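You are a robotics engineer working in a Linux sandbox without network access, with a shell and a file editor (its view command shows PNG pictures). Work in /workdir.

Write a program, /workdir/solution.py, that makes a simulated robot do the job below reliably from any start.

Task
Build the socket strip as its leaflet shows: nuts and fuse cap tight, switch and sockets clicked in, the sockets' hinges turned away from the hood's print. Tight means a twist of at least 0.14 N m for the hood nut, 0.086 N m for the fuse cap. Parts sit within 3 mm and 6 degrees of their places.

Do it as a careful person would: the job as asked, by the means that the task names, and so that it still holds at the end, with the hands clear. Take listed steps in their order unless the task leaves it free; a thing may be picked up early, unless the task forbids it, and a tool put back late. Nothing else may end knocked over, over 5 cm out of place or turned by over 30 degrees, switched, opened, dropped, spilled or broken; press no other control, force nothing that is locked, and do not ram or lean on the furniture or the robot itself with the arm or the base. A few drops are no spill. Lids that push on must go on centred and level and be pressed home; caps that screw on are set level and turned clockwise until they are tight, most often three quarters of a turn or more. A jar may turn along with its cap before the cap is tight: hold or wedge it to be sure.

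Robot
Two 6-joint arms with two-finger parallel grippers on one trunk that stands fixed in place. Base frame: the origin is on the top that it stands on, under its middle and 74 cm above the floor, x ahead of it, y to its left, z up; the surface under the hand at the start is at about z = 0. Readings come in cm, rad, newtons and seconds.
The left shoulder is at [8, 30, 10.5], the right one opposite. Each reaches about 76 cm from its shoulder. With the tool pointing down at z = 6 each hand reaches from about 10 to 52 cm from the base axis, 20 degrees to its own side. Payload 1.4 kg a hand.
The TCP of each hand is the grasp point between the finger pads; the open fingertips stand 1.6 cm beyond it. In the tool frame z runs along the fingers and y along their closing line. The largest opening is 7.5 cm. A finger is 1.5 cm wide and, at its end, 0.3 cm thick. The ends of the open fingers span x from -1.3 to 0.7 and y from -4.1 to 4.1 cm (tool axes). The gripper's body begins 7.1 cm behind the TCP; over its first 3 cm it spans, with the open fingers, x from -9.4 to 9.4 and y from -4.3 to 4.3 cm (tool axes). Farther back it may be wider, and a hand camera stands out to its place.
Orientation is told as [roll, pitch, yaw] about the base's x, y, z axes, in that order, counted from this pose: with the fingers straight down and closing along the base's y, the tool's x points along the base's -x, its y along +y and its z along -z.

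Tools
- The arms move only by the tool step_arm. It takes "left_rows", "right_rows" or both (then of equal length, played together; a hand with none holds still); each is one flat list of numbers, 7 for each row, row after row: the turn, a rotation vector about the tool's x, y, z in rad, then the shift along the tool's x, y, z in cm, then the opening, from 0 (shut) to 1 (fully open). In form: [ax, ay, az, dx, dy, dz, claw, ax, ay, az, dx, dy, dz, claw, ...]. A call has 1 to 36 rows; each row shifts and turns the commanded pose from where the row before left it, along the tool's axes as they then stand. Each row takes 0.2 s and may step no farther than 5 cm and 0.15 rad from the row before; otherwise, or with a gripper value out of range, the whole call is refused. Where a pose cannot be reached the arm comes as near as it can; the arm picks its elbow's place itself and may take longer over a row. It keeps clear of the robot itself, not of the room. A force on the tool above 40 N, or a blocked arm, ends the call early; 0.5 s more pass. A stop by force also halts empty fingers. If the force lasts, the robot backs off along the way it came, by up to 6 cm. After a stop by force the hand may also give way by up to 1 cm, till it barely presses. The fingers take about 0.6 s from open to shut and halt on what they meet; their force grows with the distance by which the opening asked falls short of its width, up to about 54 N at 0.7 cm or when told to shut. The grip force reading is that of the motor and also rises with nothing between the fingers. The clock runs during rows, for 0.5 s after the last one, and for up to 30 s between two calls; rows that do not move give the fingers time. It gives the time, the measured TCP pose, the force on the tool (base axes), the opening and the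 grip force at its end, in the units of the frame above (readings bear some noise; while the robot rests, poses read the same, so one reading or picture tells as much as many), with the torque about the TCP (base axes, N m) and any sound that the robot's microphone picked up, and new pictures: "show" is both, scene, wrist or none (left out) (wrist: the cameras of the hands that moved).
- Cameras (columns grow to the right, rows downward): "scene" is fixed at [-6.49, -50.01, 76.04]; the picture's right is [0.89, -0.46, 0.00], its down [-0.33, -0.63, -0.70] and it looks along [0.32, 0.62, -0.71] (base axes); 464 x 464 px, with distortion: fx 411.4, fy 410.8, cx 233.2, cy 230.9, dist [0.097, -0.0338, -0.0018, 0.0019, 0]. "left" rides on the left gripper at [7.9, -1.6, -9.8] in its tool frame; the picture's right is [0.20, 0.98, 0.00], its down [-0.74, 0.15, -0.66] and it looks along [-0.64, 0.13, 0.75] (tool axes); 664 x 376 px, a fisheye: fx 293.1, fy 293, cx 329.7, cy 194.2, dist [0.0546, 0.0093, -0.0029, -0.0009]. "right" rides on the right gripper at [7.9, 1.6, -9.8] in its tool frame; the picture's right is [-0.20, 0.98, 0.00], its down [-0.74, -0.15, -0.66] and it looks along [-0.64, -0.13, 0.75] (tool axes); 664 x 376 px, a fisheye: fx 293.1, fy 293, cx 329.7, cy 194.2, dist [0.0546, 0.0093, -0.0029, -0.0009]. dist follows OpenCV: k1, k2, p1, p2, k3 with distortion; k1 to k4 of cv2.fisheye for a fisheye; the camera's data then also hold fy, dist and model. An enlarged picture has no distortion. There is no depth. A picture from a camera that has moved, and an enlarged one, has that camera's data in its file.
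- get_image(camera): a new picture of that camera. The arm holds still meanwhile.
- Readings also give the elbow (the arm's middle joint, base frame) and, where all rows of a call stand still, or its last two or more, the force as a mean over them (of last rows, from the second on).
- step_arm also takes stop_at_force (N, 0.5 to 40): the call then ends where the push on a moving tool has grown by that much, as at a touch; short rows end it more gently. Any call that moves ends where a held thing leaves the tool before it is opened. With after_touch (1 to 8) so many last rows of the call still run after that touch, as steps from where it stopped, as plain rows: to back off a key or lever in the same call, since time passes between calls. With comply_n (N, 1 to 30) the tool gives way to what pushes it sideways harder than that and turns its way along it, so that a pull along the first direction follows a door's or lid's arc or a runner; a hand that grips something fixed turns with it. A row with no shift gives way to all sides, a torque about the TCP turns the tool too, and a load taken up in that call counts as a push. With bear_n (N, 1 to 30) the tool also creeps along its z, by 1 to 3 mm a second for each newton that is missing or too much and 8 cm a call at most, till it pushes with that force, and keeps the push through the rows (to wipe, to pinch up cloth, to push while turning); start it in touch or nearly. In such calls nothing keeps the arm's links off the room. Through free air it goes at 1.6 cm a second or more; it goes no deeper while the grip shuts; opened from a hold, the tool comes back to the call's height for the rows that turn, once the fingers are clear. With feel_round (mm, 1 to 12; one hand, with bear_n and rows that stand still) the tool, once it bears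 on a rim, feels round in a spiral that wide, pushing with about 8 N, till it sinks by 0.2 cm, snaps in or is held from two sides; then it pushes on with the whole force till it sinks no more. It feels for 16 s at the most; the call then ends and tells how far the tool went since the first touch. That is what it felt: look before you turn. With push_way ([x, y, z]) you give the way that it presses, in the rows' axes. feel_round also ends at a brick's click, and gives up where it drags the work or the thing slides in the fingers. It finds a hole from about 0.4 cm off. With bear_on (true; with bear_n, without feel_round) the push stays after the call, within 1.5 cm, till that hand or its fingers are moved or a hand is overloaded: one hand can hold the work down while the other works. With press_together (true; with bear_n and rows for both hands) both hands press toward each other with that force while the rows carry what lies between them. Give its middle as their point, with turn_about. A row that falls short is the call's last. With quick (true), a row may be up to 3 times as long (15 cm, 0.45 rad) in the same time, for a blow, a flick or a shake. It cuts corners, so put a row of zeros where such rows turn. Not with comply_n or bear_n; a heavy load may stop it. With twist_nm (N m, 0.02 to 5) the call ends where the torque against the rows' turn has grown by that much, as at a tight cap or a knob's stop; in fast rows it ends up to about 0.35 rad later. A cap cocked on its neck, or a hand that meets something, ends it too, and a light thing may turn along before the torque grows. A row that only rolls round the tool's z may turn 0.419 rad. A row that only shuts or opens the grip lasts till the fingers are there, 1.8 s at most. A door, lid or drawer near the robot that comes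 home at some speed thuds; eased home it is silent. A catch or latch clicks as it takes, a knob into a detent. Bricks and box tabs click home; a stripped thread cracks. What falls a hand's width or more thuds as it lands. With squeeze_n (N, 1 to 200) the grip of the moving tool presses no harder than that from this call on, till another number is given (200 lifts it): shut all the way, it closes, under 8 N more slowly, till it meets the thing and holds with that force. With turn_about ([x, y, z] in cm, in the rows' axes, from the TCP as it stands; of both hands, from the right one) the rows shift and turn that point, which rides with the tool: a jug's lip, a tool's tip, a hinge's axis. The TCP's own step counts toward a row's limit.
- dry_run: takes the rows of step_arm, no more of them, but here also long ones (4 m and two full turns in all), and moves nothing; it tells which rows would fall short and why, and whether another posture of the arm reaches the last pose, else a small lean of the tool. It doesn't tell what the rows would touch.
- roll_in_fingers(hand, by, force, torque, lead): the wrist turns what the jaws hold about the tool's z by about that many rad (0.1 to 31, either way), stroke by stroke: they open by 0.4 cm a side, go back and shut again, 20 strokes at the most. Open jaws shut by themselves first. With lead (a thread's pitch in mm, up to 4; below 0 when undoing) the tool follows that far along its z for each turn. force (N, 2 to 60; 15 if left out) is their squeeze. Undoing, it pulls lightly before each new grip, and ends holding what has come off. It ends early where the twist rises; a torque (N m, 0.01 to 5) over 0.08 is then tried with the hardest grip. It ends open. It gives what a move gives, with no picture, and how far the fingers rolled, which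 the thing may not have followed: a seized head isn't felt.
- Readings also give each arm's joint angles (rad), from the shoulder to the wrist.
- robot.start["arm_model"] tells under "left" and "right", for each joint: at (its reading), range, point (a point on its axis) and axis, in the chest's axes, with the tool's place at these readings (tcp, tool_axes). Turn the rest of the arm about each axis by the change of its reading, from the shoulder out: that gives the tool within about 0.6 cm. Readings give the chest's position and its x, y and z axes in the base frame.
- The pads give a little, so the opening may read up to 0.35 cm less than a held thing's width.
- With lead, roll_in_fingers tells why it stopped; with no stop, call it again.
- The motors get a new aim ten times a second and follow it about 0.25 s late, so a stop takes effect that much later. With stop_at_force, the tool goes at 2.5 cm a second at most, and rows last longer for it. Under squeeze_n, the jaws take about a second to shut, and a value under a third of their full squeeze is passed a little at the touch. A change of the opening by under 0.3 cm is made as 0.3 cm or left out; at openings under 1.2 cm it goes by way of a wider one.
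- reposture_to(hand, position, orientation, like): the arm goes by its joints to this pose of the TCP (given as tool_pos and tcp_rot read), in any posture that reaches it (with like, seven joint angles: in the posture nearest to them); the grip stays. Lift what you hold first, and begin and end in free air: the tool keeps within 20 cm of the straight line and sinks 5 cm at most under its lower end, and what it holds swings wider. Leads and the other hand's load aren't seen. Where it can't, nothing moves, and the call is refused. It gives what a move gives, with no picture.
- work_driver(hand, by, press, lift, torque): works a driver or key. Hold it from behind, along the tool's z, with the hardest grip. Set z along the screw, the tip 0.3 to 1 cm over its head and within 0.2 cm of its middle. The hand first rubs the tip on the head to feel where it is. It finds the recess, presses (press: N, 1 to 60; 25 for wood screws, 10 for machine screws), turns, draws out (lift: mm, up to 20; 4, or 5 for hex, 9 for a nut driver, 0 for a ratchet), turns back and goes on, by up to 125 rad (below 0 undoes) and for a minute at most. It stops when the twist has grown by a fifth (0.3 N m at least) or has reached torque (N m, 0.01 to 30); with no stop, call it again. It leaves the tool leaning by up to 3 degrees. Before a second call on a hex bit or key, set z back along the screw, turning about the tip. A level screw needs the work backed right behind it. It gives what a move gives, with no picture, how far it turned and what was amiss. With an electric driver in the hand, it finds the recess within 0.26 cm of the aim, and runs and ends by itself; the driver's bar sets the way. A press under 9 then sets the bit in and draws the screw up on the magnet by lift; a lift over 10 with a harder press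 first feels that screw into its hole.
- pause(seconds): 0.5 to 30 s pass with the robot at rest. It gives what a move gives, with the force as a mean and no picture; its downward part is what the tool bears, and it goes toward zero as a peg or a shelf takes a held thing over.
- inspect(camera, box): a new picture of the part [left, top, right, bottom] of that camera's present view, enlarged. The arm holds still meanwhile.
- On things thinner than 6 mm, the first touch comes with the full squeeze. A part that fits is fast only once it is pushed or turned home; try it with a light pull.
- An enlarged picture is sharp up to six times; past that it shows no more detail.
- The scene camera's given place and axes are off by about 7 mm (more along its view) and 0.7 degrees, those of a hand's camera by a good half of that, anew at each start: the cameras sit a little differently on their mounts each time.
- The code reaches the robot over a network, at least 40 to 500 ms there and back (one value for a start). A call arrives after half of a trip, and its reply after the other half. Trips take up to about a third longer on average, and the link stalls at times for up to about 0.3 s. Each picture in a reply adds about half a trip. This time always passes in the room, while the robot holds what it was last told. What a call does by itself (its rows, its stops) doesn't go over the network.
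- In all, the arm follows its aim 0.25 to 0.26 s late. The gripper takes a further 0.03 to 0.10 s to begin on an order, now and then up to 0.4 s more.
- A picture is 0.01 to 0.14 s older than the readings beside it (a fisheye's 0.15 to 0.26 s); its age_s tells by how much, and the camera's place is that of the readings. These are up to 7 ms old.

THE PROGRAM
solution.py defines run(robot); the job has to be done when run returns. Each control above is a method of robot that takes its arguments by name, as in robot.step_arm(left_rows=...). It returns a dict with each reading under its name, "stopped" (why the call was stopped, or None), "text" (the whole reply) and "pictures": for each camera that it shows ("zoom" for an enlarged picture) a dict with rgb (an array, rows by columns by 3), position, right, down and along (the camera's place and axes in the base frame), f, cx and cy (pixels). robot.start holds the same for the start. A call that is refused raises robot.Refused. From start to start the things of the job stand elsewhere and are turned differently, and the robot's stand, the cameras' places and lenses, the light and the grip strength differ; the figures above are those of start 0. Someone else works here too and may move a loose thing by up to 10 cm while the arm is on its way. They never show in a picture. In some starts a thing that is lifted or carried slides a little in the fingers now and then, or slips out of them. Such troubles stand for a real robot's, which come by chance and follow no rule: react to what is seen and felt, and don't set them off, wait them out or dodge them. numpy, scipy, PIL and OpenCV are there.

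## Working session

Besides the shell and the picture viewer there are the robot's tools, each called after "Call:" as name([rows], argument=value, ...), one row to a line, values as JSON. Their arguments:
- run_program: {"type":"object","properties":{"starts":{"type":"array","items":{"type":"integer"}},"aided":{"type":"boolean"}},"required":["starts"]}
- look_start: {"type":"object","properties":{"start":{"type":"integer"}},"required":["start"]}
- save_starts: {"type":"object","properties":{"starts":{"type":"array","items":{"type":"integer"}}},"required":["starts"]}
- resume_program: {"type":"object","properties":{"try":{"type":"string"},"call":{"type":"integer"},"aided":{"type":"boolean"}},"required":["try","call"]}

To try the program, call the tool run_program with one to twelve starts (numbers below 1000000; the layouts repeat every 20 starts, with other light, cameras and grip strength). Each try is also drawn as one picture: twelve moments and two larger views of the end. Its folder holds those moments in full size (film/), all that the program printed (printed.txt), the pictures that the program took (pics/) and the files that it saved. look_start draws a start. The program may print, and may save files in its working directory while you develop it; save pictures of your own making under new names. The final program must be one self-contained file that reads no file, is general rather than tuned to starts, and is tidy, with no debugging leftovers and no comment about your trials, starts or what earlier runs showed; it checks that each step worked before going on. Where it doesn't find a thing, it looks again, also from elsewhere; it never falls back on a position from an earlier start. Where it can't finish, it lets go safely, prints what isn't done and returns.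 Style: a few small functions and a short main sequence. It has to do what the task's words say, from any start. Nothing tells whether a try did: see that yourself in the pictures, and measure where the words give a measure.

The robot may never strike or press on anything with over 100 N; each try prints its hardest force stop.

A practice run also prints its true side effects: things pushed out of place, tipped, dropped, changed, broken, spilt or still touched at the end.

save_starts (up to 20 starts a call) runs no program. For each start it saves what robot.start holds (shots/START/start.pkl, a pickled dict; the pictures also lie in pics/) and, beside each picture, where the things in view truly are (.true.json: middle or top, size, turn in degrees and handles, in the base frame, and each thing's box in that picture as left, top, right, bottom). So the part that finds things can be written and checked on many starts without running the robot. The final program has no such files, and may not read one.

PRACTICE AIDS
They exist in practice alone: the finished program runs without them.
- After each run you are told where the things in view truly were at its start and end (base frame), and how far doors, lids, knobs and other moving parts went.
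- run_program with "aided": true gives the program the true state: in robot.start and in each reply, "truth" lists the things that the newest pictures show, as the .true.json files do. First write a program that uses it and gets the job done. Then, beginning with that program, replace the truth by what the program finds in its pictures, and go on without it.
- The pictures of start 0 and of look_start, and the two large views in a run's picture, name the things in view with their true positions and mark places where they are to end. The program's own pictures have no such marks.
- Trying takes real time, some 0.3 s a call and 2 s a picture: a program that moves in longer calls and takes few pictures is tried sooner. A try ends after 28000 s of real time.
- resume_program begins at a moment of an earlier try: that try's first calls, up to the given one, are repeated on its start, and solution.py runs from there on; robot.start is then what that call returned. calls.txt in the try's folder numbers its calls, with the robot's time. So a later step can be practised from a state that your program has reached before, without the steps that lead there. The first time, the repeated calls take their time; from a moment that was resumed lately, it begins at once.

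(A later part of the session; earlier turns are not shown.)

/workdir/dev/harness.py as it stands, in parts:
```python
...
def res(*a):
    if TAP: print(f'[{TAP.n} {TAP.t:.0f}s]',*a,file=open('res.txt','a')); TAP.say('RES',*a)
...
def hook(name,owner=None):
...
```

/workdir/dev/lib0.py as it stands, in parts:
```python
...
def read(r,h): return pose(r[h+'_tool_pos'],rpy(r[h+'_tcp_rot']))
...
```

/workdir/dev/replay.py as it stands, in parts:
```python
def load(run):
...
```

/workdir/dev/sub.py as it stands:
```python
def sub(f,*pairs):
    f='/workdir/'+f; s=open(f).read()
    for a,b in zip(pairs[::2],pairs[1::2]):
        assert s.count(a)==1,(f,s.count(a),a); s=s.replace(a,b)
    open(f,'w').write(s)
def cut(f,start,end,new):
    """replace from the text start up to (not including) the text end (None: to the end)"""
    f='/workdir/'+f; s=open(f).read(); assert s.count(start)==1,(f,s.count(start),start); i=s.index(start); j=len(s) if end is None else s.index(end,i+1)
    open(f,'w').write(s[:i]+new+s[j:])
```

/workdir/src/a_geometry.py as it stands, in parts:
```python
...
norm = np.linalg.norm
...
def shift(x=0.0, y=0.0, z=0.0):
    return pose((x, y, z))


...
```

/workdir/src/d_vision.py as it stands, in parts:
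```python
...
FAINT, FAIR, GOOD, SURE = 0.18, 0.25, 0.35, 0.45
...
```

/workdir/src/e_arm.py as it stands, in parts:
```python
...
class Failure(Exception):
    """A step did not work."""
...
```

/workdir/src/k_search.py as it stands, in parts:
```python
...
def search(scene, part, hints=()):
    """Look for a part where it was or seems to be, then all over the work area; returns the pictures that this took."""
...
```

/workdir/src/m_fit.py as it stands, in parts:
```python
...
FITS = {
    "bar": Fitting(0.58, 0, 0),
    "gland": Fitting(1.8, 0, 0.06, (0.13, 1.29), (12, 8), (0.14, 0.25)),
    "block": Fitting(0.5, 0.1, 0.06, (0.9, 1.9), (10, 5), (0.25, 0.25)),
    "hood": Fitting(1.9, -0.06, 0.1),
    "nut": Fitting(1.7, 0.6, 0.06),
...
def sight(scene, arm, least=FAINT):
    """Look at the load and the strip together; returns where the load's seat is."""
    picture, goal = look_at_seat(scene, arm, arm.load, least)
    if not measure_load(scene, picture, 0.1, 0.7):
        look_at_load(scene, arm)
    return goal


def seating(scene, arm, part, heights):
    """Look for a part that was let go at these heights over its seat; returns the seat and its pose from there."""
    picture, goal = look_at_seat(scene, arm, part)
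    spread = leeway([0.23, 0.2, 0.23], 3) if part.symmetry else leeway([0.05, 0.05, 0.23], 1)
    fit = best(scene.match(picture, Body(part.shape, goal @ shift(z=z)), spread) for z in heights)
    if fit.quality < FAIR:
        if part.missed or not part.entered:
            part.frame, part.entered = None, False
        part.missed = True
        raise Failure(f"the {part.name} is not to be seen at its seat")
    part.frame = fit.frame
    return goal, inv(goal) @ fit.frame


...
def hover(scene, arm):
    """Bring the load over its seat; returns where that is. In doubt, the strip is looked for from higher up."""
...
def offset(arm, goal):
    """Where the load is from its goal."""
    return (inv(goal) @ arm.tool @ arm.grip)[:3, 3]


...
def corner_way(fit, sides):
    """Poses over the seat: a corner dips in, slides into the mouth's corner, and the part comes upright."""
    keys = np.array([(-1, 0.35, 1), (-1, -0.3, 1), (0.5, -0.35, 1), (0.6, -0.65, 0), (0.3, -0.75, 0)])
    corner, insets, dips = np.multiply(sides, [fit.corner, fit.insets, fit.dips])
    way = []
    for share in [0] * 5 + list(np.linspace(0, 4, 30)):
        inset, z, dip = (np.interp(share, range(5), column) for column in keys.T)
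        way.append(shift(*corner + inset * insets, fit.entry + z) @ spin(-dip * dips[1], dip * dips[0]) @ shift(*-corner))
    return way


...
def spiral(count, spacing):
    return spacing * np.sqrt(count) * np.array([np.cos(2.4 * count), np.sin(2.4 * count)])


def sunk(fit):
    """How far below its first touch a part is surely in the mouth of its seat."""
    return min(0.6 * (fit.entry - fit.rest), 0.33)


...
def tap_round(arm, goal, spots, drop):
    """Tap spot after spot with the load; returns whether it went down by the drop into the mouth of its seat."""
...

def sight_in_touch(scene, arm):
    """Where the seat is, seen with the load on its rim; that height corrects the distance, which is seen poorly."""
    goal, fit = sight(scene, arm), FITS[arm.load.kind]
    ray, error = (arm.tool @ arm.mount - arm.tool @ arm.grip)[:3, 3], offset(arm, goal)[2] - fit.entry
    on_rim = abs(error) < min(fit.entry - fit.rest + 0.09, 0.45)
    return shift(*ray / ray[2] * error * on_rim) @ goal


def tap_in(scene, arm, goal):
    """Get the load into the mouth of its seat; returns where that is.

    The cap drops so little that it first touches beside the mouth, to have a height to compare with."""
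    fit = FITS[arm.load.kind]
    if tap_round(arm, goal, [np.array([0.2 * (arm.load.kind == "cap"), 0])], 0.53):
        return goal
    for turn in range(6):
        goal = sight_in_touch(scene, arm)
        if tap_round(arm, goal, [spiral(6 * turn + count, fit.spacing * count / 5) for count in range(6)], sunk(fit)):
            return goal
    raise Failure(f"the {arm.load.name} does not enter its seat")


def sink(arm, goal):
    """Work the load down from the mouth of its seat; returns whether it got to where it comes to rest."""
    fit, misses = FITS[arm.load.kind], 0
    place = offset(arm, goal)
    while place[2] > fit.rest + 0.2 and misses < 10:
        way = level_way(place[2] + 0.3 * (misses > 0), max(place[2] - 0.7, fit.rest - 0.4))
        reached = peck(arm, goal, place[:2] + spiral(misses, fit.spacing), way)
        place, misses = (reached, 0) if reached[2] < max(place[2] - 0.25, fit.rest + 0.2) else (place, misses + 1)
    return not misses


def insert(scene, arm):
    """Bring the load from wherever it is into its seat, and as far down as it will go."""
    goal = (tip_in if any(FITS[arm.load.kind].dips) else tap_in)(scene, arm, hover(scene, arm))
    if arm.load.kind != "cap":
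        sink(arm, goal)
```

```bash
cd /workdir && grep -n "socket" src/*.py | head -50 && sed -n 1,140p src/j_plan.py
```

```text
src/a_geometry.py:1:"""Build the socket strip in the order of its leaflet.
src/c_shapes.py:2:# The strip's x runs from the gland's end to the sockets' end; the hood's print is on its -y side.
src/c_shapes.py:86:def socket_shape():
src/f_parts.py:45:            tipped = spin(y=67 if self.kind == "socket" else 87)
src/f_parts.py:69:            *(Part("socket", socket_shape(), 360, shift(x, 0, 1.77)) for x in SOCKET_XS)]
src/g_top.py:5:SIGNS = {"base": (FLOOR, 0.4), "hood": (WHITE, 3.6), "strip": (WHITE, 3.9), "socket": (NAVY, 3.1),
src/j_plan.py:14:    "socket": [Hold((0, 0, 3.07), yaw, 4.35) for yaw in (90, 270)],
src/j_plan.py:134:    """On the open table a part is held lower than for its seat: a socket by its flange, a tipped part by its middle."""
src/j_plan.py:138:    if part.kind == "socket":
src/k_search.py:4:SEARCH_ORDER = ["hood", "socket", "switch", "block", "cap", "holder", "bar", "gland", "nut"]
src/m_fit.py:15:    "socket": Fitting(1.33, 0.2, 0.035),
src/m_fit.py:70:    """Carry the load to its seat. A socket's pins need more height; the hood stays aside, as it would hide the strip."""
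src/m_fit.py:72:    over = shift(z=FITS[part.kind].entry + (1.8 if part.kind == "socket" else 1)) @ scene.strip.frame @ part.seat @ inv(arm.grip)
src/m_fit.py:82:        return sight(scene, arm, FAIR if arm.load.kind == "socket" else GOOD)
src/n_fasten.py:5:PRESS_POINTS = {"switch": (0, -0.3, 2.42), "socket": (0, 0, 3.73)}  # the switch's is on the rocker's low half
src/n_fasten.py:194:           "cap": screw_on, "switch": snap_in, "socket": snap_in}
src/o_main.py:56:        print("The socket strip is built.")
# ---------------------------------------------------------------- choosing an arm and a grip

# In a part's frame: where the fingertips go, which way the tool faces, and the part's width between the fingers.
Hold = namedtuple("Hold", "tips yaw width")
HOLDS = {
    "bar": [Hold((0, 0, 0.3), yaw, 0.6) for yaw in (0, 180)],
    "gland": [Hold((-2.05, 0, 0.52), 0, 2.77), Hold((-1.68, 0, 0.45), 180, 2.77)],
    "block": [Hold((0, 0, 0.85), yaw, 1.8 if yaw % 180 else 3.8) for yaw in range(0, 360, 90)],
    "hood": [Hold((0, 0, 1.6), yaw, 6) for yaw in (0, 180)],
    "nut": [Hold((0, 0, 0.3), yaw, 2.14) for yaw in range(0, 360, 20)],
    "fuse": [Hold((0, 0, 2.1), yaw, 0.6) for yaw in range(0, 360, 30)],
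    "cap": [Hold((0, 0, 0.6), yaw, 1.94) for yaw in range(0, 360, 30)],
    "switch": [Hold((0, 0, 1.35), yaw, 3.3) for yaw in (0, 180)],
    "socket": [Hold((0, 0, 3.07), yaw, 4.35) for yaw in (90, 270)],
}
TILTS, LEANS = (0, 10, 20, 30, 40, -10, -20, -30, -38), (0, 8, -8, 16, -16)
STEEP = (47, 54, -47, -54)  # the tilts that stand a tipped part up again
Grip = namedtuple("Grip", "cost arm hold tilt lean gape goal", defaults=[0, 0, None, None])


def tool_for(hold, tilt=0, lean=0):
    """The tool's pose in the part's frame, tilted about the fingers' closing line and leaned to a side."""
    rise = np.abs(np.sin(np.radians([tilt, lean]))) @ [0.5, hold.width / 3 * (hold.tips[2] < 1)]
    return shift(z=rise) @ pointing(hold.tips, hold.yaw, tilt) @ spin(x=lean) @ shift(z=-FINGERTIP)


def gripping(part, grip):
    """The tool's pose for taking the part where it is."""
    return part.frame @ tool_for(grip.hold, grip.tilt, grip.lean)


def holding(part, grip):
    """The tool's pose once the fingers are shut. Only a bar is narrow enough to follow their lean."""
    return tool_for(grip.hold, grip.tilt, 0 if part.kind == "bar" else grip.lean)


def clearance(scene, part, tool, width):
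    """The gap, up to 1 cm, between the hand and everything but the part."""
    hand = hand_shape(round(width, 1))
    gap = min(1, 3 * apply(tool, hand.points)[:, 2].min())
    for other in scene.obstacles(but=part):
        if other.shape.gap(apply(inv(other.frame), tool[None, :3, 3]), 17) < 17:
            gap = other.shape.gap(apply(inv(other.frame) @ tool, hand.wire), gap)
            gap = hand.gap(apply(inv(tool) @ other.frame, other.shape.points), gap)
    return gap


def risk(scene, arm, part, tool, width, rise=2.5):
    """How undesirable it is to have the hand there and rise from there: infinite if it cannot be."""
    room, above = arm.room(tool), arm.room(shift(z=rise) @ tool)
    gap = clearance(scene, part, tool, width) if room > ROOM / 2 and above > -2 * ROOM else -1
    if gap < -0.4:
        return np.inf
    angles = arm.solve(tool)
    snags = sum(np.exp(-norm(angles - snag) ** 2 / 0.15) for snag in arm.snags)
    cramped = max(2.5 - min(trunk_gap(tool, width), trunk_gap(arm.chain.tool(angles), width)), 0)
    stretched = 0.15 / max(min(room, above), 0.01)
    return stretched + 10 * (1 - gap) ** 3 + 20 * snags + (2 * cramped ** 2 if cramped < 4 else np.inf)


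def ranked(grips):
    return sorted((grip for grip in grips if grip.cost < np.inf), key=lambda grip: grip.cost)


def leaning(grips):
    """The grips with each lean that leaves both fingers on the part."""
    return [grip._replace(cost=grip.cost + (lean / 5) ** 2, lean=lean) for grip in grips for lean in LEANS
            if abs(lean) * grip.hold.width < 50]


def taking(scene, part, start, grips, most=8):
    """The best of the grips that can be had with the part at the start; among others the fingers open less."""
    found = []
    for grip in ranked(grips):
        if len(found) >= most and grip.cost > found[most - 1].cost:
            break
        for spare, extra in ((1.4, 0), (0.7, 2)):
            gape = min(grip.hold.width + spare, WIDEST)
            cost = risk(scene, grip.arm, part, start @ tool_for(grip.hold, grip.tilt, grip.lean), gape, 1.8)
            found = ranked([*found, grip._replace(cost=grip.cost + cost + extra, gape=gape)])
            if cost < 3:
                break
    return found[:most]


def leaving(scene, part, grip, goals):
    """The grip with the best of the goals for it to leave the part at."""
    costs = [risk(scene, grip.arm, part, goal @ holding(part, grip), grip.hold.width + 0.3) for goal in goals]
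    return grip._replace(cost=grip.cost + min(costs), goal=goals[np.argmin(costs)])


def seating_grips(scene, part):
    """The grips with which the part can be brought to the mouth of its seat: upright, unless the part is round."""
    mouth = shift(z=FITS[part.kind].entry) @ scene.strip.frame @ part.seat
    goals = [mouth @ spin(z=turn) for turn in range(0, 360, part.symmetry or 30)]
    holds, grips, tilts = HOLDS[part.kind], [], STEEP if part is scene.fuse and part.is_tipped else TILTS[:3]
    for arm, tilt in itertools.product(scene.arms, [0] if part.symmetry else tilts):
        if part.symmetry:
            grips += [leaving(scene, part, Grip(0, arm, hold), goals) for hold in holds]
        elif part.kind == "fuse" or can_turn(arm, apply(mouth, (0, 0, 0.5))):
            grip = leaving(scene, part, Grip((tilt / 8) ** 2, arm, holds[0], tilt), goals)
            grips += [grip._replace(hold=hold, goal=grip.goal @ spin(z=-hold.yaw)) for hold in holds]
    return ranked(grips)


def can_turn(arm, point):
    """Whether the hand can stand upright at a point and turn there."""
    return sum(arm.room(pointing(point, yaw)) > 0.01 for yaw in range(0, 360, 10)) > 12


def free_places(scene, part):
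    """Poses on the open table between the arms and the strip where the part would have room."""
    x, y = scene.strip.frame[:2, 3]
    spots = itertools.product(np.arange(17, x + 13, 2.0), np.arange(y - 28, y + 28, 2.0))
    places = [shift(*spot) @ spin(z=turn) for spot in spots for turn in range(0, 360, 30)]
    outline = part.shape.points * [1, 1, 0] if part.is_long else disc(part.radius, [0], MAT, sides=8).points
    outline = np.vstack([outline * share + [0, 0, 0.2] for share in (0, 0.3, 0.6, 1)])[::1 + len(outline) // 20]
    points = np.array([apply(place, outline) for place in places])
    room = np.full(len(places), 2.5)
    for other in scene.obstacles(but=part):
        local = apply(inv(other.frame), points)
        outside = np.maximum(other.low - local, local - other.high)[..., :2]
        room = np.minimum(room, norm(np.maximum(outside, 0), axis=2).min(1))
    return [place for place, gap in zip(places, room) if gap >= max(np.sort(room)[-200], 1)]


def freedom(arm, tool):
    """A quick measure, up to 0.3, of the room that the joints and the trunk leave the hand."""
    room = min(arm.room(tool), 0.3)
    return min(room, trunk_gap(tool, 4) / 10) if room > 0 and tool[0, 3] < 30 else room


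def relay_holds(part):
    """On the open table a part is held lower than for its seat: a socket by its flange, a tipped part by its middle."""
    if part.is_tipped:
        holds = [Hold(part.centre, yaw, (part.high - part.low)[0 if yaw % 180 else 1]) for yaw in range(0, 360, 90)]
        return [hold for hold in holds if hold.width < WIDEST]
    if part.kind == "socket":
        return [Hold((0, 0, 1.6), yaw, 5) for yaw in (90, 270)]
    return [hold._replace(tips=(*hold.tips[:2], max(hold.tips[2] - 0.4, 0.3))) for hold in HOLDS[part.kind]]
```

```bash
cd /workdir && cat dev/harness.py | head -150; cat src/i_motion.py
```

```text
# dev helpers for runs: exec after prod.py
import re,pickle,time,traceback,sys
KIND={'strip base':'base','brown bus bar':'brown bar','green bus bar':'green bar','blue bus bar':'blue bar','terminal block':'block','strip gland':'gland','strip hood':'hood','cartridge fuse':'fuse','hood nut':'nut','snap-in socket':'socket','rocker switch':'switch','fuse cap':'cap'}
def part_frame(t):
    n=KIND[t['name']]; F=shift(*t['centre'][:2])@spin(z=t['yaw'])
    if n=='gland': F=F@spin(z=90)@shift(x=1.31)
    if n=='fuse': F=F@shift(z=.4)
    return F
def aided(scene,things):
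    for t in things:
        if t['name'] in KIND:
            for p in scene.parts:
                if p.name==KIND[t['name']] and p.frame is None:
                    p.frame=part_frame(t); scene.calibration.forget(p,.3,3)
                    if p.kind=='fuse': scene.holder.frame=flat(p.frame); scene.calibration.forget(scene.holder,.3,3)
                    break
    x,y=scene.strip.frame[:2,3]
    if scene.workplace is None: scene.set_workplace(shift(49.6,6.3) if x<28 else shift(54.8,11.5 if y<17 else 21.5 if y<25 else 31.5))
    scene.spots=[(x+a,y+b,0) for b,w in((28,1),(10,-1),(-8,1),(-26,-1)) for a in(-18,-2,14)[::w]]
def _pack(r):
    r=dict(r); r['pictures']={k:dict(v,rgb=cv2.imencode('.png',v['rgb'],[16,1])[1]) for k,v in (r.get('pictures') or {}).items()}; return r
def _unpack(r):
    for v in r['pictures'].values(): v['rgb']=cv2.imdecode(v['rgb'],1)
    return r
def heard(text): return [l for l in text.split('\n') if l.strip() and not re.match(r'(t|left_[\w ]+|right_[\w ]+|chest \w+|truth|(left|right) joints allow.*):',l)]
LIMIT,FAILS=2400,8
class Abort(BaseException): pass
class Tap:
    """wraps the robot: counts and logs calls"""
    def __init__(s,robot,first=0,quiet=False):
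        s.robot=robot; s.start=robot.start; s.Refused=robot.Refused; s.n=first; s.t=s.t0=robot.start.get('t',0); s.failures=0; s.truth=None; s.quiet=quiet
        s.f=open('trace.txt','w'); s.log=open('/dev/null' if quiet else 'log.pkl','wb'); pickle.dump(_pack(robot.start),s.log)
        global TAP; TAP=s
    def __getattr__(s,name):
        f=getattr(s.robot,name)
        def call(**k):
            if s.t-s.t0>LIMIT or s.failures>FAILS: raise Abort
            try: r=f(**k)
            except s.Refused as e:
                s.n+=1; pickle.dump((s.n,name,k,str(e)),s.log); s.say('REFUSED',name,e); res('REFUSED',name,str(e)[:200]); raise
            s.truth=r.get('truth') or s.truth; s.n+=1; s.t=r.get('t',s.t)
            if not s.quiet: pickle.dump((s.n,name,k,_pack(r)),s.log); s.log.flush()
            if name not in('inspect','get_image'):
                h='left' if 'left_rows' in k or k.get('hand')=='left' else 'right'
                o={a:(len(b)//7 if 'rows' in a else b) for a,b in k.items() if a not in('position','orientation')}
                s.say(name,o,'t',r.get('t'),r.get(h+'_tool_pos'),'F',r.get(h+'_ft_force'),'w',r.get(h+'_gripper_width'),' | '.join(heard(r['text']))[:400])
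                if name=='step_arm' and (r['stopped'] and 'twist' not in r['stopped'] or 'sound' in r['text'] or 'out of reach' in r['text']): res('   !',' | '.join(heard(r['text']))[:200])
            return r
        return call
    def say(s,*a): print(f'[{s.n}]',*a,file=s.f,flush=True)
TAP=None
def res(*a):
    if TAP: print(f'[{TAP.n} {TAP.t:.0f}s]',*a,file=open('res.txt','a')); TAP.say('RES',*a)
def vec(F):
    e=twist(F); return '(%+.0f %+.0f %+.0f|%+.1f %+.1f %+.1f)'%(*e[:3]*100,*np.degrees(e[3:]))
def at(F): return 'None' if F is None else '(%.1f %.1f %.1f|%.0f)'%(*F[:3,3],heading(F))
def state(scene):
    P=scene.parts; C=scene.calibration
    return dict(start=scene.first,arms=[{k:(P.index(v) if k=='load' and v else v) for k,v in a.__dict__.items() if k not in('robot','chain','lens','partner')} for a in scene.arms],
        frames=[p.frame for p in P],seats=[p.seat for p in P],seated=[P.index(p) for p in scene.seated],spread=C.spread.copy(),last=[C.last[a] for a in scene.arms],
        station=scene.workplace,spots=scene.spots,extra={k:v for k,v in scene.__dict__.items() if isinstance(v,(int,float,np.ndarray))})
def checkpoint(scene,name=''):
    if not TAP.quiet: pickle.dump(state(scene),open(f'state{TAP.n}.pkl','wb'))
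    res('==== CHECKPOINT',name)
def restore(robot,st):
    now=robot.start; robot.start=st['start']; scene=Scene(robot); P=scene.parts
    for a,d,l in zip(scene.arms,st['arms'],st['last']):
        a.__dict__.update(d); a.load=P[d['load']] if d['load'] is not None else None; scene.calibration.last[a]=l
    for p,s in zip(P,st['seats']): p.seat=s
    for i in st['seated']:
        if P[i].kind=='fuse': P[i].shape=fuse_shape((70,70,70),(128,128,128))
        scene.seat(P[i])
    for p,f in zip(P,st['frames']): p.frame=f
    scene.calibration.spread=st['spread']; scene.set_workplace(st['station']); scene.spots=st['spots']; scene.__dict__.update(st['extra'])
    return scene
def resume(robot,run,n,quiet=False): return restore(Tap(robot,n,quiet),pickle.load(open(f'/workdir/runs/{run}/state{n}.pkl','rb')))
def hook(name,owner=None):
    def deco(g):
        f=getattr(owner,name) if owner else globals()[name]
        def w(*a,**k): return g(f,*a,**k)
        if owner: setattr(owner,name,w)
        else:
            globals()[name]=w
            for k,v in FITTERS.items():
                if v is f: FITTERS[k]=w
    return deco
@hook('__init__',Scene)
def _(f,self,robot): f(self,robot); self.first=dict(robot.start)
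DRAW=True
@hook('match',Scene)
def _(f,self,picture,body,spread):
    fit=f(self,picture,body,spread)
    if TAP and DRAW:
        name=([p.name for p in self.parts if p.shape is body.shape] or ['x'])[0]; d=twist(inv(body.frame)@fit.frame)
        TAP.say(f'  fit {name} q={fit.quality:.2f} n={fit.count} d={d[:3].round(2)} {np.degrees(d[3:]).round(1)}')
        A=picture.arm; pickle.dump(dict(n=picture.n,hand=A.hand,eye=picture.frame,tool=picture.tool,width=picture.width,name=name,prior=body.frame,spread=spread,frame=fit.frame,q=fit.quality,
            load=A.load and self.parts.index(A.load),grip=A.grip,frames=[p.frame for p in self.parts],seats=[p.seat for p in self.parts],seated=[self.parts.index(p) for p in self.seated],truth=TAP.truth,why=sys._getframe(3).f_code.co_name+'/'+sys._getframe(2).f_code.co_name),open('fits.pkl','ab'))
        b=body._replace(frame=fit.frame); picture.im=draw(picture,b,self.around(picture,b),getattr(picture,'im',None),k=1)
        cv2.imwrite(f'fit{picture.n:04d}.jpg',picture.im[...,::-1],[1,90])
    return fit
@hook('picture',Arm)
def _(f,self,*a):
    p=f(self,*a); p.n=TAP.n if TAP else 0; return p
def mute(f,*a,**k):
    global DRAW; old,DRAW=DRAW,False
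    try: return f(*a,**k)
    finally: DRAW=old
@hook('spot',Scene)
def _(f,self,pictures,part,*a,**k):
    fit=f(self,pictures,part,*a,**k) if k.get('closely') and part.symmetry==0 else mute(f,self,pictures,part,*a,**k)
    if TAP: TAP.say(f'  spot {part.name} q={fit.quality:.2f} n={fit.count}',at(fit.frame))
    return fit
@hook('place',Scene)
def _(f,self,part,*a): mute(f,self,part,*a); res('place',part.name,at(part.frame))
@hook('find_fingers')
def _(f,p):
    m=p.arm.mount; ok=f(p); res('fingers',p.arm.hand,ok,vec(inv(m)@p.arm.mount)); return ok
@hook('sight')
def _(f,scene,arm,*a):
    b0=scene.strip.frame; g=f(scene,arm,*a)
    res('  sight',vec(inv(g)@arm.tool@arm.grip),'base',(scene.strip.frame-b0)[:2,3].round(1),'w',arm.width); return g
@hook('sight_in_touch')
def _(f,scene,arm):
    g=f(scene,arm); res('  touch',vec(inv(g)@arm.tool@arm.grip)); return g
@hook('seating')
def _(f,scene,arm,part,heights):
    b0=scene.strip.frame; g,o=f(scene,arm,part,heights); res('  seating',vec(o),'base',(scene.strip.frame-b0)[:2,3].round(1)); return g,o
@hook('pick')
def _(f,scene,part,grip):
    res('pick',part.name,at(part.frame),grip.arm.hand,'cost %.1f'%grip.cost,'yaw',grip.hold.yaw,'tilt',grip.tilt,'lean',grip.lean,'to',at(grip.goal)); f(scene,part,grip)
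    res('   grip off',vec(holding(part,grip)@grip.arm.grip),'w',grip.arm.width)
@hook('reach_for')
def _(f,scene,part,grip,least):
    b=part.frame; ok=f(scene,part,grip,least)
    if not ok: res('   ELSEWHERE',part.name,at(b),'->',at(part.frame))
    return ok
@hook('find_workplace')
def _(f,scene,pics): f(scene,pics); res('workplace',at(scene.workplace))
@hook('peck')
def _(f,arm,*a):
    p=f(arm,*a); res('    peck %+.0f %+.0f %+.0f F%.0f'%(*p*100,arm.reading('ft_force')[2])); return p
@hook('stroke')
def _(f,arm,point,width,yaws):
    s=f(arm,point,width,yaws); res('    stroke %.0f..%.0f'%(yaws[0],yaws[-1]),'STOP at %.0f'%s if s<999 else ''); return s
@hook('press')
def _(f,arm,force):
    f(arm,force); res('  press',force,'snaps',arm.snaps+arm.partner.snaps)
@hook('hood_is_down')
def _(f,*a):
    ok=f(*a); res('  hood down',ok); return ok
# ---------------------------------------------------------------- moving

CRUISE = 7.5  # the height at which fingertips and loads cross the table
ROOM = 0.04  # rad that joints keep from their limits


def lowest(arm, frame):
    """The height of the lowest point of the hand and its load with the tool at the frame."""
    points = hand_shape(round(arm.opening, 1)).points
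    if arm.load:
        points = np.vstack([points, apply(arm.grip, arm.load.shape.points)])
    return apply(frame, points)[:, 2].min()


def lifted(arm, frame, rise):
    """The frame moved up, and a little away from the trunk where that is near."""
    frame, turns = shift(z=rise) @ frame, np.radians(range(0, 360, 30))
    if not arm.is_cramped(frame):
        return frame
    return max((shift(*0.3 * rise * np.array([np.cos(turn), np.sin(turn)])) @ frame for turn in turns),
               key=lambda aside: trunk_gap(aside, arm.width))


def raised(arm, frame, height=CRUISE):
    """The frame lifted till all is above the height, and leaned outward as far as the joints need it."""
    x, y, _ = frame[:3, 3] - arm.chain.foot
    axis = np.array([y, -x, 0]) / np.hypot(x, y)
    for inward, lean in itertools.product((0, 3, 6), np.radians(np.arange(0, 50, 2))):
        leaned = pose(frame[:3, 3] + inward * np.cross(axis, [0, 0, 1]), pose(turn=axis * lean)[:3, :3] @ frame[:3, :3])
        leaned = lifted(arm, leaned, max(height - lowest(arm, leaned), 0))
        if arm.room(leaned) > ROOM / 2:
            return leaned
    raise Failure("the arm cannot rise there")


def straight(arm, start, end, step=2.5):
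    """Joint angles along the straight way between two frames."""
    way = twist(inv(start) @ end)
    count = 1 + int(max(norm(way[:3]) / step, norm(way[3:]) / 0.14))
    frames = [start @ pose(*np.split(way * share / count, 2)) for share in range(1, count)]
    return [*(arm.solve(frame) for frame in frames if arm.room(frame) > -1), arm.solve(end)]


def leading(arm, route):
    """The route with its end pushed on by as much as friction keeps the joints back."""
    before = [arm.read, *route][-2]
    return [*route[:-1], route[-1] + DRAG * np.tanh((route[-1] - before) / 0.003)]


def upright_way(arm, frame):
    """Joint angles from the frame straight up, as far as the joints allow, and on to the height for crossing."""
    top = raised(arm, frame)
    rungs = [lifted(arm, frame, z) for z in np.arange(0, min(top[2, 3] - frame[2, 3], 4.6), 1.5)]
    rungs = [frame, *itertools.takewhile(lambda rung: arm.room(rung) > 0, rungs[1:])]
    return [*map(arm.solve, rungs), *straight(arm, rungs[-1], top)]


def way_to(arm, frame):
    """The route up, across the table and down to the frame."""
    up, down = upright_way(arm, arm.tool), upright_way(arm, frame)[::-1]
    between = np.linspace(up[-1], down[0], 2 + int(np.abs(up[-1] - down[0]).max() / 0.4))[1:-1]
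    return [*up[1:], *(arm.solve(raised(arm, arm.tool_at(angles), CRUISE - 0.5)) for angles in between), *down]


def travel(arm, frame):
    """Go up, across and down to the frame, and come to rest there."""
    for goal in [raised(arm, frame), frame] if arm.astray else [frame]:
        route = leading(arm, way_to(arm, goal))
        if not arm.play([*route, *[route[-1]] * 3]):
            raise Failure("the arm was stopped on its way")
        if arm.astray and not arm.is_cramped(arm.tool):
            arm.reset_aim()


def move(arm, frame, step=2.5, **options):
    return arm.play(leading(arm, straight(arm, arm.tool, frame, step)), **options)


def shaking(route, first, last, shoulder=1.0):
    """The route with a shake on it that frees the joints from friction; its size goes from first to last."""
    sizes = np.linspace(first, last, len(route)) * (-1) ** np.arange(len(route))
    return [*(np.array(route) + sizes[:, None] * DRAG * [1, shoulder, -1, 1, 1, 1]), route[-1]]


def settle(arm, frame, tolerance=0.08, tries=3):
    """Bring the tool right to the frame."""
    goal = aim = arm.solve(frame)
    for _ in range(tries):
        miss = twist(inv(frame) @ arm.tool)
        if norm(miss[:2]) < tolerance and abs(miss[2]) < 2 * tolerance and norm(miss[3:]) < 0.01:
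            break
        arm.play(shaking([aim] * 8, 1.8, 0.6))
        aim = aim + 0.5 * (goal - arm.read)


def ease_up(arm, height):
    """Rise straight up with the joints kept free, so that the hand does not swerve."""
    rungs = [shift(z=z) @ arm.tool for z in np.linspace(0, height, 2 + int(abs(height) / 0.35))[1:]]
    route = [arm.solve(rung) for rung in itertools.takewhile(lambda rung: arm.room(rung) > -0.02, rungs)]
    arm.play(shaking(route or [arm.read], 1.2, 1.2))


def pushing(arm, angles, force):
    """The aim that makes the soft joints push the tool down with the force while they stand at the angles."""
    return angles - force * arm.chain.motion(angles + arm.error[:6])[1][2] / STIFFNESS


def press(arm, force):
    """Push straight down with the force, and let up again."""
    arm.play([pushing(arm, arm.read, share * force) for share in (0.2, 0.4, 0.6, 0.8, 1, 1, 1)])
    arm.play([pushing(arm, arm.read, share * force) for share in (0.6, 0.3, 0)])


def set_fingers(arm, opening, **options):
    arm.opening = opening
    arm.play([arm.aim], **options)


def open_on_way(arm, opening):
    """Set the opening for the way to come; fingers that are among things rise before they spread."""
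    if opening > arm.opening + 0.7 and lowest(arm, arm.tool) < 6:
        travel(arm, raised(arm, arm.tool))
    arm.opening = opening


def get_clear(arm):
    """Raise the hand, with nothing in its fingers but its load."""
    if not arm.load and not arm.opening:
        set_fingers(arm, min(arm.width + 0.8, WIDEST))
    if lowest(arm, arm.tool) < 6:
        ease_up(arm, min(6.5 - lowest(arm, arm.tool), 3))
        travel(arm, raised(arm, arm.tool))


def park(arm):
    """Fold the arm up, out of the other's way."""
    side = np.sign(arm.chain.foot[1])
    spot = pointing(arm.chain.foot + [21, 5 * side, 21], 13 * side, 30)
    if norm((arm.tool - spot)[:3, 3]) > 4:
        travel(arm, spot)
```

```bash
cd /workdir && ls runs | tail -14; cat > /tmp/seat.py <<'E'
import re,glob,collections,numpy as np
D=collections.defaultdict(list)
for f in sorted(glob.glob('/workdir/runs/0[45][0-9]_*/res.txt')):
    r=int(f.split('/')[-2][:3])
    if r<47: continue
    name=None
    for l in open(f):
        m=re.search(r'\] pick (\w+ ?\w*?) \(',l)
        if m: name=m.group(1).split()[-1]
        m=re.search(r'seating \(([+-]\d+) ([+-]\d+) ([+-]\d+)\|([+-][\d.]+) ([+-][\d.]+)',l)
        if m: D[name].append((*map(float,m.groups()),f.split('/')[-2],l.split(']')[0]))
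for k,v in D.items():
    a=np.array([x[:5] for x in v]); lat=np.hypot(a[:,0],a[:,1]); tilt=np.hypot(a[:,3],a[:,4])
    print(k,len(v),'z',np.sort(a[:,2])[:6],np.sort(a[:,2])[-4:],'lat',np.sort(lat)[-6:].round(0),'tilt',np.sort(tilt)[-5:].round(0))
    for x,l in zip(v,lat):
        if x[2]<-30 or l>40: print('    ',x)
E
python3 /tmp/seat.py; grep -n "socket_shape" -A14 src/c_shapes.py | head -30
```

```text
050_start373
050_start379
051_start363
051_start366
051_start370
051_start374
051_start375
051_start376
051_start377
051_start378
051_start385
051_start387
051_start393
051_start399
gland 59 z [-9. -7. -6. -6. -6. -6.] [ 6.  8. 64. 78.] lat [ 9.  9.  9. 11. 30. 33.] tilt [ 2.  2.  2.  3. 18.]
block 56 z [-20. -18. -17. -16. -15. -14.] [-0.  2.  5.  6.] lat [ 9. 10. 10. 10. 11. 13.] tilt [2. 2. 2. 2. 2.]
nut 445 z [-48. -46. -45. -43. -42. -41.] [45. 47. 49. 50.] lat [13. 13. 13. 13. 13. 14.] tilt [2. 2. 2. 2. 2.]
     (-3.0, -12.0, -41.0, 1.1, 0.2, '049_start349', '[357 864s')
     (3.0, -12.0, -40.0, 1.3, 0.2, '049_start349', '[382 960s')
     (2.0, -13.0, -40.0, 1.3, 0.0, '049_start349', '[407 1058s')
     (3.0, -12.0, -40.0, 1.6, 0.1, '049_start349', '[432 1151s')
     (3.0, -8.0, -34.0, 1.0, -0.2, '049_start349', '[457 1247s')
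     (-1.0, -13.0, -39.0, 1.4, -0.1, '049_start349', '[482 1345s')
     (-2.0, -4.0, -42.0, -0.0, -0.1, '049_start349', '[514 1461s')
     (-5.0, -12.0, -41.0, 1.2, -0.2, '049_start349', '[539 1552s')
     (-3.0, -13.0, -41.0, 1.4, -0.1, '049_start349', '[564 1646s')
     (0.0, -11.0, -46.0, 1.1, -0.1, '049_start349', '[589 1741s')
     (-2.0, -12.0, -41.0, 1.3, 0.0, '049_start349', '[614 1835s')
     (-2.0, -10.0, -48.0, 1.0, 0.0, '049_start349', '[639 1935s')
     (-9.0, -1.0, -40.0, -0.4, -0.6, '049_start349', '[671 2052s')
     (-6.0, -10.0, -43.0, 0.9, -0.1, '049_start349', '[696 2144s')
     (-1.0, -9.0, -45.0, 1.0, 0.0, '049_start349', '[721 2244s')
     (-4.0, -3.0, -31.0, 0.4, -0.1, '049_start349', '[746 2343s')
fuse 53 z [-0.  5.  7.  8.  9.  9.] [28. 28. 29. 30.] lat [5. 5. 5. 5. 6. 6.] tilt [1. 1. 1. 2. 2.]
cap 158 z [-83. -16. -15. -15. -15. -14.] [44. 45. 46. 64.] lat [10. 10. 10. 11. 12. 12.] tilt [2. 2. 2. 2. 2.]
     (-8.0, 6.0, -83.0, -0.7, -0.7, '051_start387', '[471 1074s')
switch 52 z [-3. -1.  0.  1.  1.  1.] [6. 7. 7. 9.] lat [14. 16. 16. 16. 16. 18.] tilt [2. 2. 2. 3. 3.]
socket 153 z [3. 5. 5. 5. 5. 6.] [16. 16. 48. 51.] lat [ 8.  8.  8. 11. 31. 35.] tilt [1. 1. 1. 1. 1.]
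86:def socket_shape():
87-    """The lid's hinge is on the +y side."""
88-    corners = [disc(0.49, (2.33, 2.65), NAVY, (x, y), 12).points for x in both(2.01) for y in both(2.01)]
89-    return Shape([Solid(np.vstack(corners), NAVY), disc(1.79, (1, 2.33), BLACK),
90-                  lathe([(2.175, 2.65), (2.175, 3.6), (1.85, 3.73)], NAVY, sides=36),
91-                  box(both(0.79), (2.03, 2.63), (3.27, 3.63), NAVY), box(both(0.81), (-2.68, -1.9), (3.28, 3.43), NAVY),
92-                  *(box((0.89 * side, 1.11 * side), (2, 2.62), (2.65, 3.57), NAVY) for side in (-1, 1)),
93-                  *(hole(disc(0.2, (2.33, 2.65), NAVY, (x, y), 10)) for x in both(1.9) for y in both(1.9))])
94-
95-
96-def board(x, ys, z):
97-    """A leaflet that leans back by 30 degrees from its lower edge."""
98-    return Solid(np.array([(x + dx, y, z + dz) for y in ys for dx, dz in ((0, 0), (17.3, 0), (17.3, 30))]), WHITE)
99-
100-
```

```bash
cd /workdir && export OMP_NUM_THREADS=1 && cat > /tmp/e.py <<'E'
exec(open('/workdir/dev/sub.py').read())
s=open('src/m_fit.py').read()
a=s.index('def sight_in_touch'); b=s.index('def sink(')
new='''def by_touch(arm, goal):
    """Where the seat is, given that the load is on its rim; that height corrects the distance, which is seen poorly."""
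    ray, error = (arm.tool @ arm.mount - arm.tool @ arm.grip)[:3, 3], offset(arm, goal)[2] - FITS[arm.load.kind].entry
    return shift(*ray / ray[2] * error * (abs(error) < 0.45)) @ goal


def tap_about(arm, goal, turn):
    """Tap a few spots round the middle of the seat, other ones at each turn; returns whether the load went in."""
    fit = FITS[arm.load.kind]
    return tap_round(arm, goal, [spiral(6 * turn + count, fit.spacing * count / 5) for count in range(6)], sunk(fit))


def tap_in(scene, arm, goal):
    """Get the load into the mouth of its seat; returns where that is."""
    if tap_round(arm, goal, [np.zeros(2)], 0.53):
        return goal
    for turn in range(6):
        goal = by_touch(arm, sight(scene, arm))
        if tap_about(arm, goal, turn):
            return goal
    raise Failure(f"the {arm.load.name} does not enter its seat")


def tap_cap_in(scene, arm):
    """The cap drops very little: it first touches beside the mouth, for a height to compare with, and must be seen in."""
    tap_round(arm, hover(scene, arm), [np.array([0.2, 0])], 0.53)
    goal, felt = sight(scene, arm), False
    for turn in range(8):
        *aside, height = offset(arm, goal)
        if norm(aside) < 0.17 and height < (0.52 if felt else 0.4):
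            return
        felt = tap_about(arm, by_touch(arm, goal), turn)
        goal = sight(scene, arm)
    raise Failure("the cap does not enter its seat")


'''
open('src/m_fit.py','w').write(s[:a]+new+s[b:])
sub('src/m_fit.py','''    goal = (tip_in if any(FITS[arm.load.kind].dips) else tap_in)(scene, arm, hover(scene, arm))
    if arm.load.kind != "cap":
        sink(arm, goal)
''','''    if arm.load.kind == "cap":
        tap_cap_in(scene, arm)
    else:
        sink(arm, (tip_in if any(FITS[arm.load.kind].dips) else tap_in)(scene, arm, hover(scene, arm)))
''',
'''    if fit.quality < FAIR:
        if part.missed or''','''    if fit.quality < FAIR or (fit.frame - goal)[2, 3] < -0.35:
        if part.missed or''')
sub('src/o_main.py','range(5)','range(6)')
sub('dev/harness.py','''@hook('sight_in_touch')
def _(f,scene,arm):
    g=f(scene,arm);''','''@hook('by_touch')
def _(f,arm,goal):
    g=f(arm,goal);''')
E
python3 /tmp/e.py && python3 dev/build.py && cat dev/build.py && cat > /tmp/cap.py <<'E'
import re,glob
for f in sorted(glob.glob('/workdir/runs/05[01]_*/res.txt'))+sorted(glob.glob('/workdir/runs/04[89]_*/res.txt')):
    on=False; out=[]
    for l in open(f):
        if re.search(r'\] pick cap',l): on=True
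        elif on and 'seating' in l: out.append('SEAT '+re.search(r'\(([^|]*)\|',l).group(1)); break
        elif on:
            m=re.search(r'sight \(([^|]*)\|',l)
            if m: out.append('S['+m.group(1)+']')
            m=re.search(r'peck \S+ \S+ (\S+)',l)
            if m: out.append(m.group(1))
    print(f.split('/')[-2][-3:],' '.join(out))
E
python3 /tmp/cap.py
```

```text
unused: ['_', 'run'] lines 2166 longest 130
# python3 dev/build.py [clean|log]: writes solution.py
import glob,sys,ast,builtins,symtable
parts=[open(f).read().strip('\n') for f in sorted(glob.glob('/workdir/src/[a-z]_*.py'))]
text='\n\n\n'.join(parts)+'\n'
top=symtable.symtable(text,'s','exec'); known={s.get_name() for s in top.get_symbols() if s.is_assigned() or s.is_imported() or s.is_namespace()}|set(dir(builtins)); used=set()
def walk(t):
    for s in t.get_symbols():
        if s.get_name()!='self' and s.is_referenced() and (s.is_global() or t is top):
            used.add(s.get_name())
            if s.get_name() not in known: print('UNDEFINED',s.get_name(),'in',t.get_name())
    for c in t.get_children(): walk(c)
walk(top); print('unused:',sorted(known-used-set(dir(builtins))),'lines',text.count('\n'),'longest',max(map(len,text.split('\n'))))
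mode=sys.argv[1] if sys.argv[1:] else ''
if mode=='clean': open('/workdir/solution.py','w').write(text)
if mode=='log':
    prod=open('/workdir/dev/prod.py').read(); draw=prod[prod.index('np.set_print'):prod.index('def truth')]
    open('/workdir/solution.py','w').write(text+'\n\n'+draw+open('/workdir/dev/harness.py').read())
360 S[+21 -13 +149] +43 S[+22 +5 +42] +38 S[-8 -0 +48] SEAT +0 +2 +45
361 S[-12 -10 +136] +54 S[+21 +3 +57] +77 +51 S[-7 -5 +33] SEAT -6 -4 +31
362 S[+5 +5 +159] +61 S[+19 -3 +63] +74 +46 S[-2 +5 +38] SEAT +0 +1 +42
364 S[+14 +1 +141] +54 S[+8 +10 +60] +55 S[+5 -1 +34] SEAT +2 -2 +36
365 S[+6 +3 +177] +56 S[+10 +1 +58] +78 +53 S[+0 -8 +32] SEAT +1 -6 +35
367 S[-16 -19 +166] +61 S[+20 +2 +61] +51 S[-4 +4 +33] SEAT -0 +2 +37
368 S[-33 -15 +156] +58 S[+27 -7 +67] +54 S[-1 +7 +37] SEAT +0 +4 +44
369 S[-5 +0 +137] +50 S[+23 -0 +53] +74 +74 +72 +71 +70 +71 S[+17 +11 +53] +77 +79 +76 +74 +79 +57 S[-2 +4 +42] SEAT +0 +5 +29
371 S[-20 +4 +125] +58 S[+29 -10 +62] +76 +74 +73 +51 S[-5 -5 +37] SEAT -4 -3 +38
372 S[-23 +1 +156] +54 S[+28 -4 +63] +72 +72 +72 +74 +75 +75 S[+25 +13 +62] +77 +57 S[+0 +4 +36] SEAT -1 +2 +39
373 S[+13 -11 +172] +58 S[+14 +7 +61] +75 +75 +76 +74 +76 +74 S[+10 +13 +60] +78 +79 +76 +75 +76 +78 S[+13 +15 +60] +74 +74 +76 +72 +72 +75 S[-7 +29 +60] +75 +73 +73 +75 +78 +77 S[+4 -2 +61] +54 S[-1 +4 +36] SEAT +1 +5 +34
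379 S[-20 +31 +184] +54 S[+16 -8 +59] +75 +53 S[-3 -6 +35] SEAT -2 -4 +36
363 S[-27 -35 +169] +57 S[+14 +1 +62] +77 +52 S[+5 -5 +37] SEAT +3 -3 +39
366 S[+18 +11 +167] +57 S[+6 +18 +58] +77 +52 S[+6 +6 +34] SEAT +4 +3 +37
370 S[-4 -28 +158] +57 S[+22 +2 +62] +78 +54 S[-2 -7 +35] SEAT -2 -5 +36
374 S[+26 -21 +167] +60 S[+16 -7 +62] +72 +73 +70 +71 +70 +71 S[+5 +17 +60] +75 +75 +78 +77 +75 +76 S[+2 +17 +60] +77 +77 +76 +75 +79 +75 S[-23 +22 +61] +77 +51 S[-2 +5 +35] SEAT -1 +4 +37
375 S[-10 -6 +132] +56 S[+21 -5 +59] +76 +76 +75 +74 +77 +76 S[+27 +13 +58] +78 +51 S[+5 +4 +34] SEAT +4 +3 +36
376 S[+23 -10 +121] +49 S[+9 +5 +55] +76 +74 +53 S[-6 -6 +29] SEAT -5 -6 +32
377 S[-27 +8 +153] +55 S[+31 -12 +59] +74 +74 +48 S[+7 +2 +31] SEAT +6 +2 +32
378 S[-1 -4 +158] +57 S[+18 +1 +60] +76 +52 S[+5 +7 +34] SEAT +2 +4 +38
385 S[-1 +33 +198] +52 S[+9 -1 +54] +77 +51 S[+4 -7 +28] SEAT +3 -6 +28
387 S[+21 -2 +179] +25 S[+6 -9 +31] +61 S[-28 -4 +59] SEAT -8 +6 -83
393 S[+9 +20 +178] +58 S[+21 -6 +57] +77 +54 S[+2 +7 +30] SEAT +2 +4 +33
399 S[-19 -8 +181] +58 S[+6 -4 +52] +78 +77 +77 +78 +80 +77 S[-17 -12 +54] +79 +77 +75 +77 +76 +53 S[-9 -2 +29] SEAT -4 +2 +37
320 S[+22 -5 +156] +58 S[+14 -2 +60] +76 +73 +72 +73 +73 +75 S[+12 +2 +60] +76 +73 +73 +76 +72 +74 S[+21 +23 +61] +77 +76 +75 +51 S[+1 +5 +38] SEAT +2 +1 +38
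321 S[-13 -20 +157] +55 S[+23 +0 +56] +74 +74 +73 +73 +73 +73 S[+15 +15 +57] +76 +53 S[+5 +2 +32] SEAT +5 -0 +36
322 S[+11 -2 +152] +34 S[+6 +2 +36] +76 +75 +75 +74 +75 +75 S[+6 +3 +34] +74 +73 +75 +76 +75 +75 S[+6 +2 +35] +77 +76 +77 +76 +78 +76 S[+5 +2 +36] +79 +77 +76 +76 +77 +75 S[+6 +3 +34] +76 +76 +75 +74 +77 +76 S[+4 +3 +35] +75 +77 +78 +77 +73 +78 S[+24 +17 +174] +59 S[+20 +9 +58] +51 S[+5 +2 +34] SEAT +4 +0 +33
324 S[+15 -25 +127] +60 S[+17 +8 +66] +51 S[+3 -1 +40] SEAT +4 -1 +37
325 S[+15 +7 +163] +58 S[+10 -2 +60] +77 +52 S[+1 -6 +34] SEAT +1 -5 +36
327 S[-6 +27 +166] +52 S[+10 +1 +57] +75 +52 S[+3 -5 +34] SEAT +1 -7 +33
328 S[+20 -31 +175] +57 S[+22 -3 +59] +71 +71 +70 +70 +70 +71 S[+2 +14 +61] +54 S[-3 +3 +38] SEAT -2 +3 +36
329 
330 
331 S[+11 -15 +145] +57 S[+5 -8 +59] +73 +47 S[+6 +5 +35] SEAT +5 +4 +34
332 
339 S[+1 +6 +160] +60 S[+19 +7 +61] +77 +75 +77 +76 +75 +73 S[+10 -4 +61] +79 +78 +53 S[-3 -1 +36] SEAT +0 +0 +41
343 S[-16 +9 +156] +65 S[+19 +15 +69] +77 +50 S[+3 -3 +44] SEAT +2 -3 +41
346 S[+26 +9 +139] +56 S[+18 +14 +60] +75 +74 +52 S[+3 +4 +34] SEAT +1 +3 +37
348 S[-13 +26 +166] +61 S[+27 -8 +74] +76 +76 +76 +55 S[-3 +3 +42] SEAT -1 +1 +46
349 
350 S[-10 -21 +132] +56 S[+33 -9 +62] +77 +76 +76 +53 S[+1 -5 +35] SEAT +1 -3 +37
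352 S[-16 +13 +113] +49 S[+19 -14 +63] +73 +74 +73 +74 +71 +79 S[+8 -19 +60] +74 +72 +74 +54 S[-3 -4 +33] SEAT -4 -1 +39
353 S[+5 -13 +164] +54 S[+14 -3 +58] +77 +53 S[-1 +8 +34] SEAT +1 +3 +39
354 S[+8 +18 +170] +58 S[+19 +2 +57] +48 S[+0 -10 +31] SEAT +1 -6 +36
355 S[+5 -46 +150] +54 S[+22 -2 +54] +75 +77 +77 +75 +52 S[+6 +6 +28] SEAT +3 +2 +36
356 S[+0 -36 +121] +53 S[+10 +1 +69] +76 +54 S[-1 +0 +44] SEAT +0 -5 +64
357 S[-21 +34 +155] +58 S[+24 -8 +63] +75 +54 S[-5 -4 +36] SEAT -3 -1 +41
358 S[-22 +13 +158] +52 S[+24 +3 +58] +75 +77 +75 +74 +73 +73 S[+7 +14 +53] +78 +78 +81 +77 +79 +78 S[+8 +20 +45] +46 S[+9 +11 +54] SEAT +6 +3 +24
```

```bash
cd /workdir && export OMP_NUM_THREADS=1 && python3 dev/build.py clean && cp solution.py dev/old/solution052.py && cp -r src dev/old/src052 && (timeout 200 python3 dev/mock.py 3 2>&1 | tail -5); grep -n "#" solution.py | cut -c1-170 | head -90
```

```text
unused: ['_', 'run'] lines 2166 longest 130
1235.3999999999992 {'step': 461, 'inspect': 93, 'dry': 32}
17:# ---------------------------------------------------------------- geometry
57:# ---------------------------------------------------------------- solid models
158:# ---------------------------------------------------------------- the shapes of the kit (cm)
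159:# The strip's x runs from the gland's end to the sockets' end; the hood's print is on its -y side.
272:# The space round the pole and the arms' feet that the robot keeps its hands out of.
298:# ---------------------------------------------------------------- fitting shapes to pictures
303:# Shares of a shape's edges, lengthwise and across, that a picture bears out.
305:VIVID = np.float32(2.5 * np.eye(3) - 0.5)  # hue counts for more than brightness, which shadows change
490:# ---------------------------------------------------------------- arms
496:DRAG = np.array([0.0045, 0.012, 0.0085, 0.006, 0.005, 0.005])  # rad by which friction keeps each joint behind
497:STIFFNESS = np.array([80, 80, 80, 10, 10, 10]) * 100  # N cm per rad
589:        self.astray = True  # whether the robot's aim for it may differ from the one that is noted here
590:        self.snags = []  # the postures in which it has been blocked
737:# ---------------------------------------------------------------- the parts and where they are
749:        self.held_to_fit = False  # whether it was last taken in a grip that can seat it
750:        self.entered, self.missed = False, False  # whether it has been left in its seat, and has not been seen there
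751:        self.fallen = False  # whether it may lie any way up
822:            # With the hand at rest straight ahead, an arm's offsets turn the tool but hardly shift it.
882:# ---------------------------------------------------------------- spotting parts by colour, as seen from above
884:GRID = 3  # points per cm
885:# The colour by which each part is spotted, and the height at which it shows.
963:# ---------------------------------------------------------------- what is known of the workplace
1047:        # A lean or a jump must fit clearly better than none, as edges that run side by side are easily mixed up.
1095:# ---------------------------------------------------------------- moving
1097:CRUISE = 7.5  # the height at which fingertips and loads cross the table
1098:ROOM = 0.04  # rad that joints keep from their limits
1237:# ---------------------------------------------------------------- choosing an arm and a grip
1239:# In a part's frame: where the fingertips go, which way the tool faces, and the part's width between the fingers.
1253:STEEP = (47, 54, -47, -54)  # the tilts that stand a tipped part up again
1387:        turn = spin(z=0 if part.symmetry else -grip.hold.yaw)  # a round part is taken again from the same side
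1448:# ---------------------------------------------------------------- finding things
1450:# The order in which parts are looked for: those that could be taken for others come first.
1452:WORK_AREA = (-26, 2.5, 0), np.array([26, 34.5])  # its middle, from the leaflet's foot, and half its size
1574:# ---------------------------------------------------------------- picking and placing
1641:    # The pads centre the part; the rest is as the hand has met it.
1648:    if not look_at_load(scene, arm) and (part is not scene.fuse or arm.width < 0.3):  # the glass fuse may hardly show
1703:# ---------------------------------------------------------------- bringing parts into their seats
1705:# Heights over the seat at which a part first meets it and at which it comes to rest, and the spacing of trial spots.
1706:# A part with a square foot goes in with one corner first: that corner, its dips in degrees and how far inside it starts.
1912:# ---------------------------------------------------------------- the ways in which parts are fitted
1914:TWIST = 0.2  # N m at which a nut or the cap is left
1916:PRESS_POINTS = {"switch": (0, -0.3, 2.42), "socket": (0, 0, 3.73)}  # the switch's is on the rocker's low half
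2108:# ---------------------------------------------------------------- the job
```

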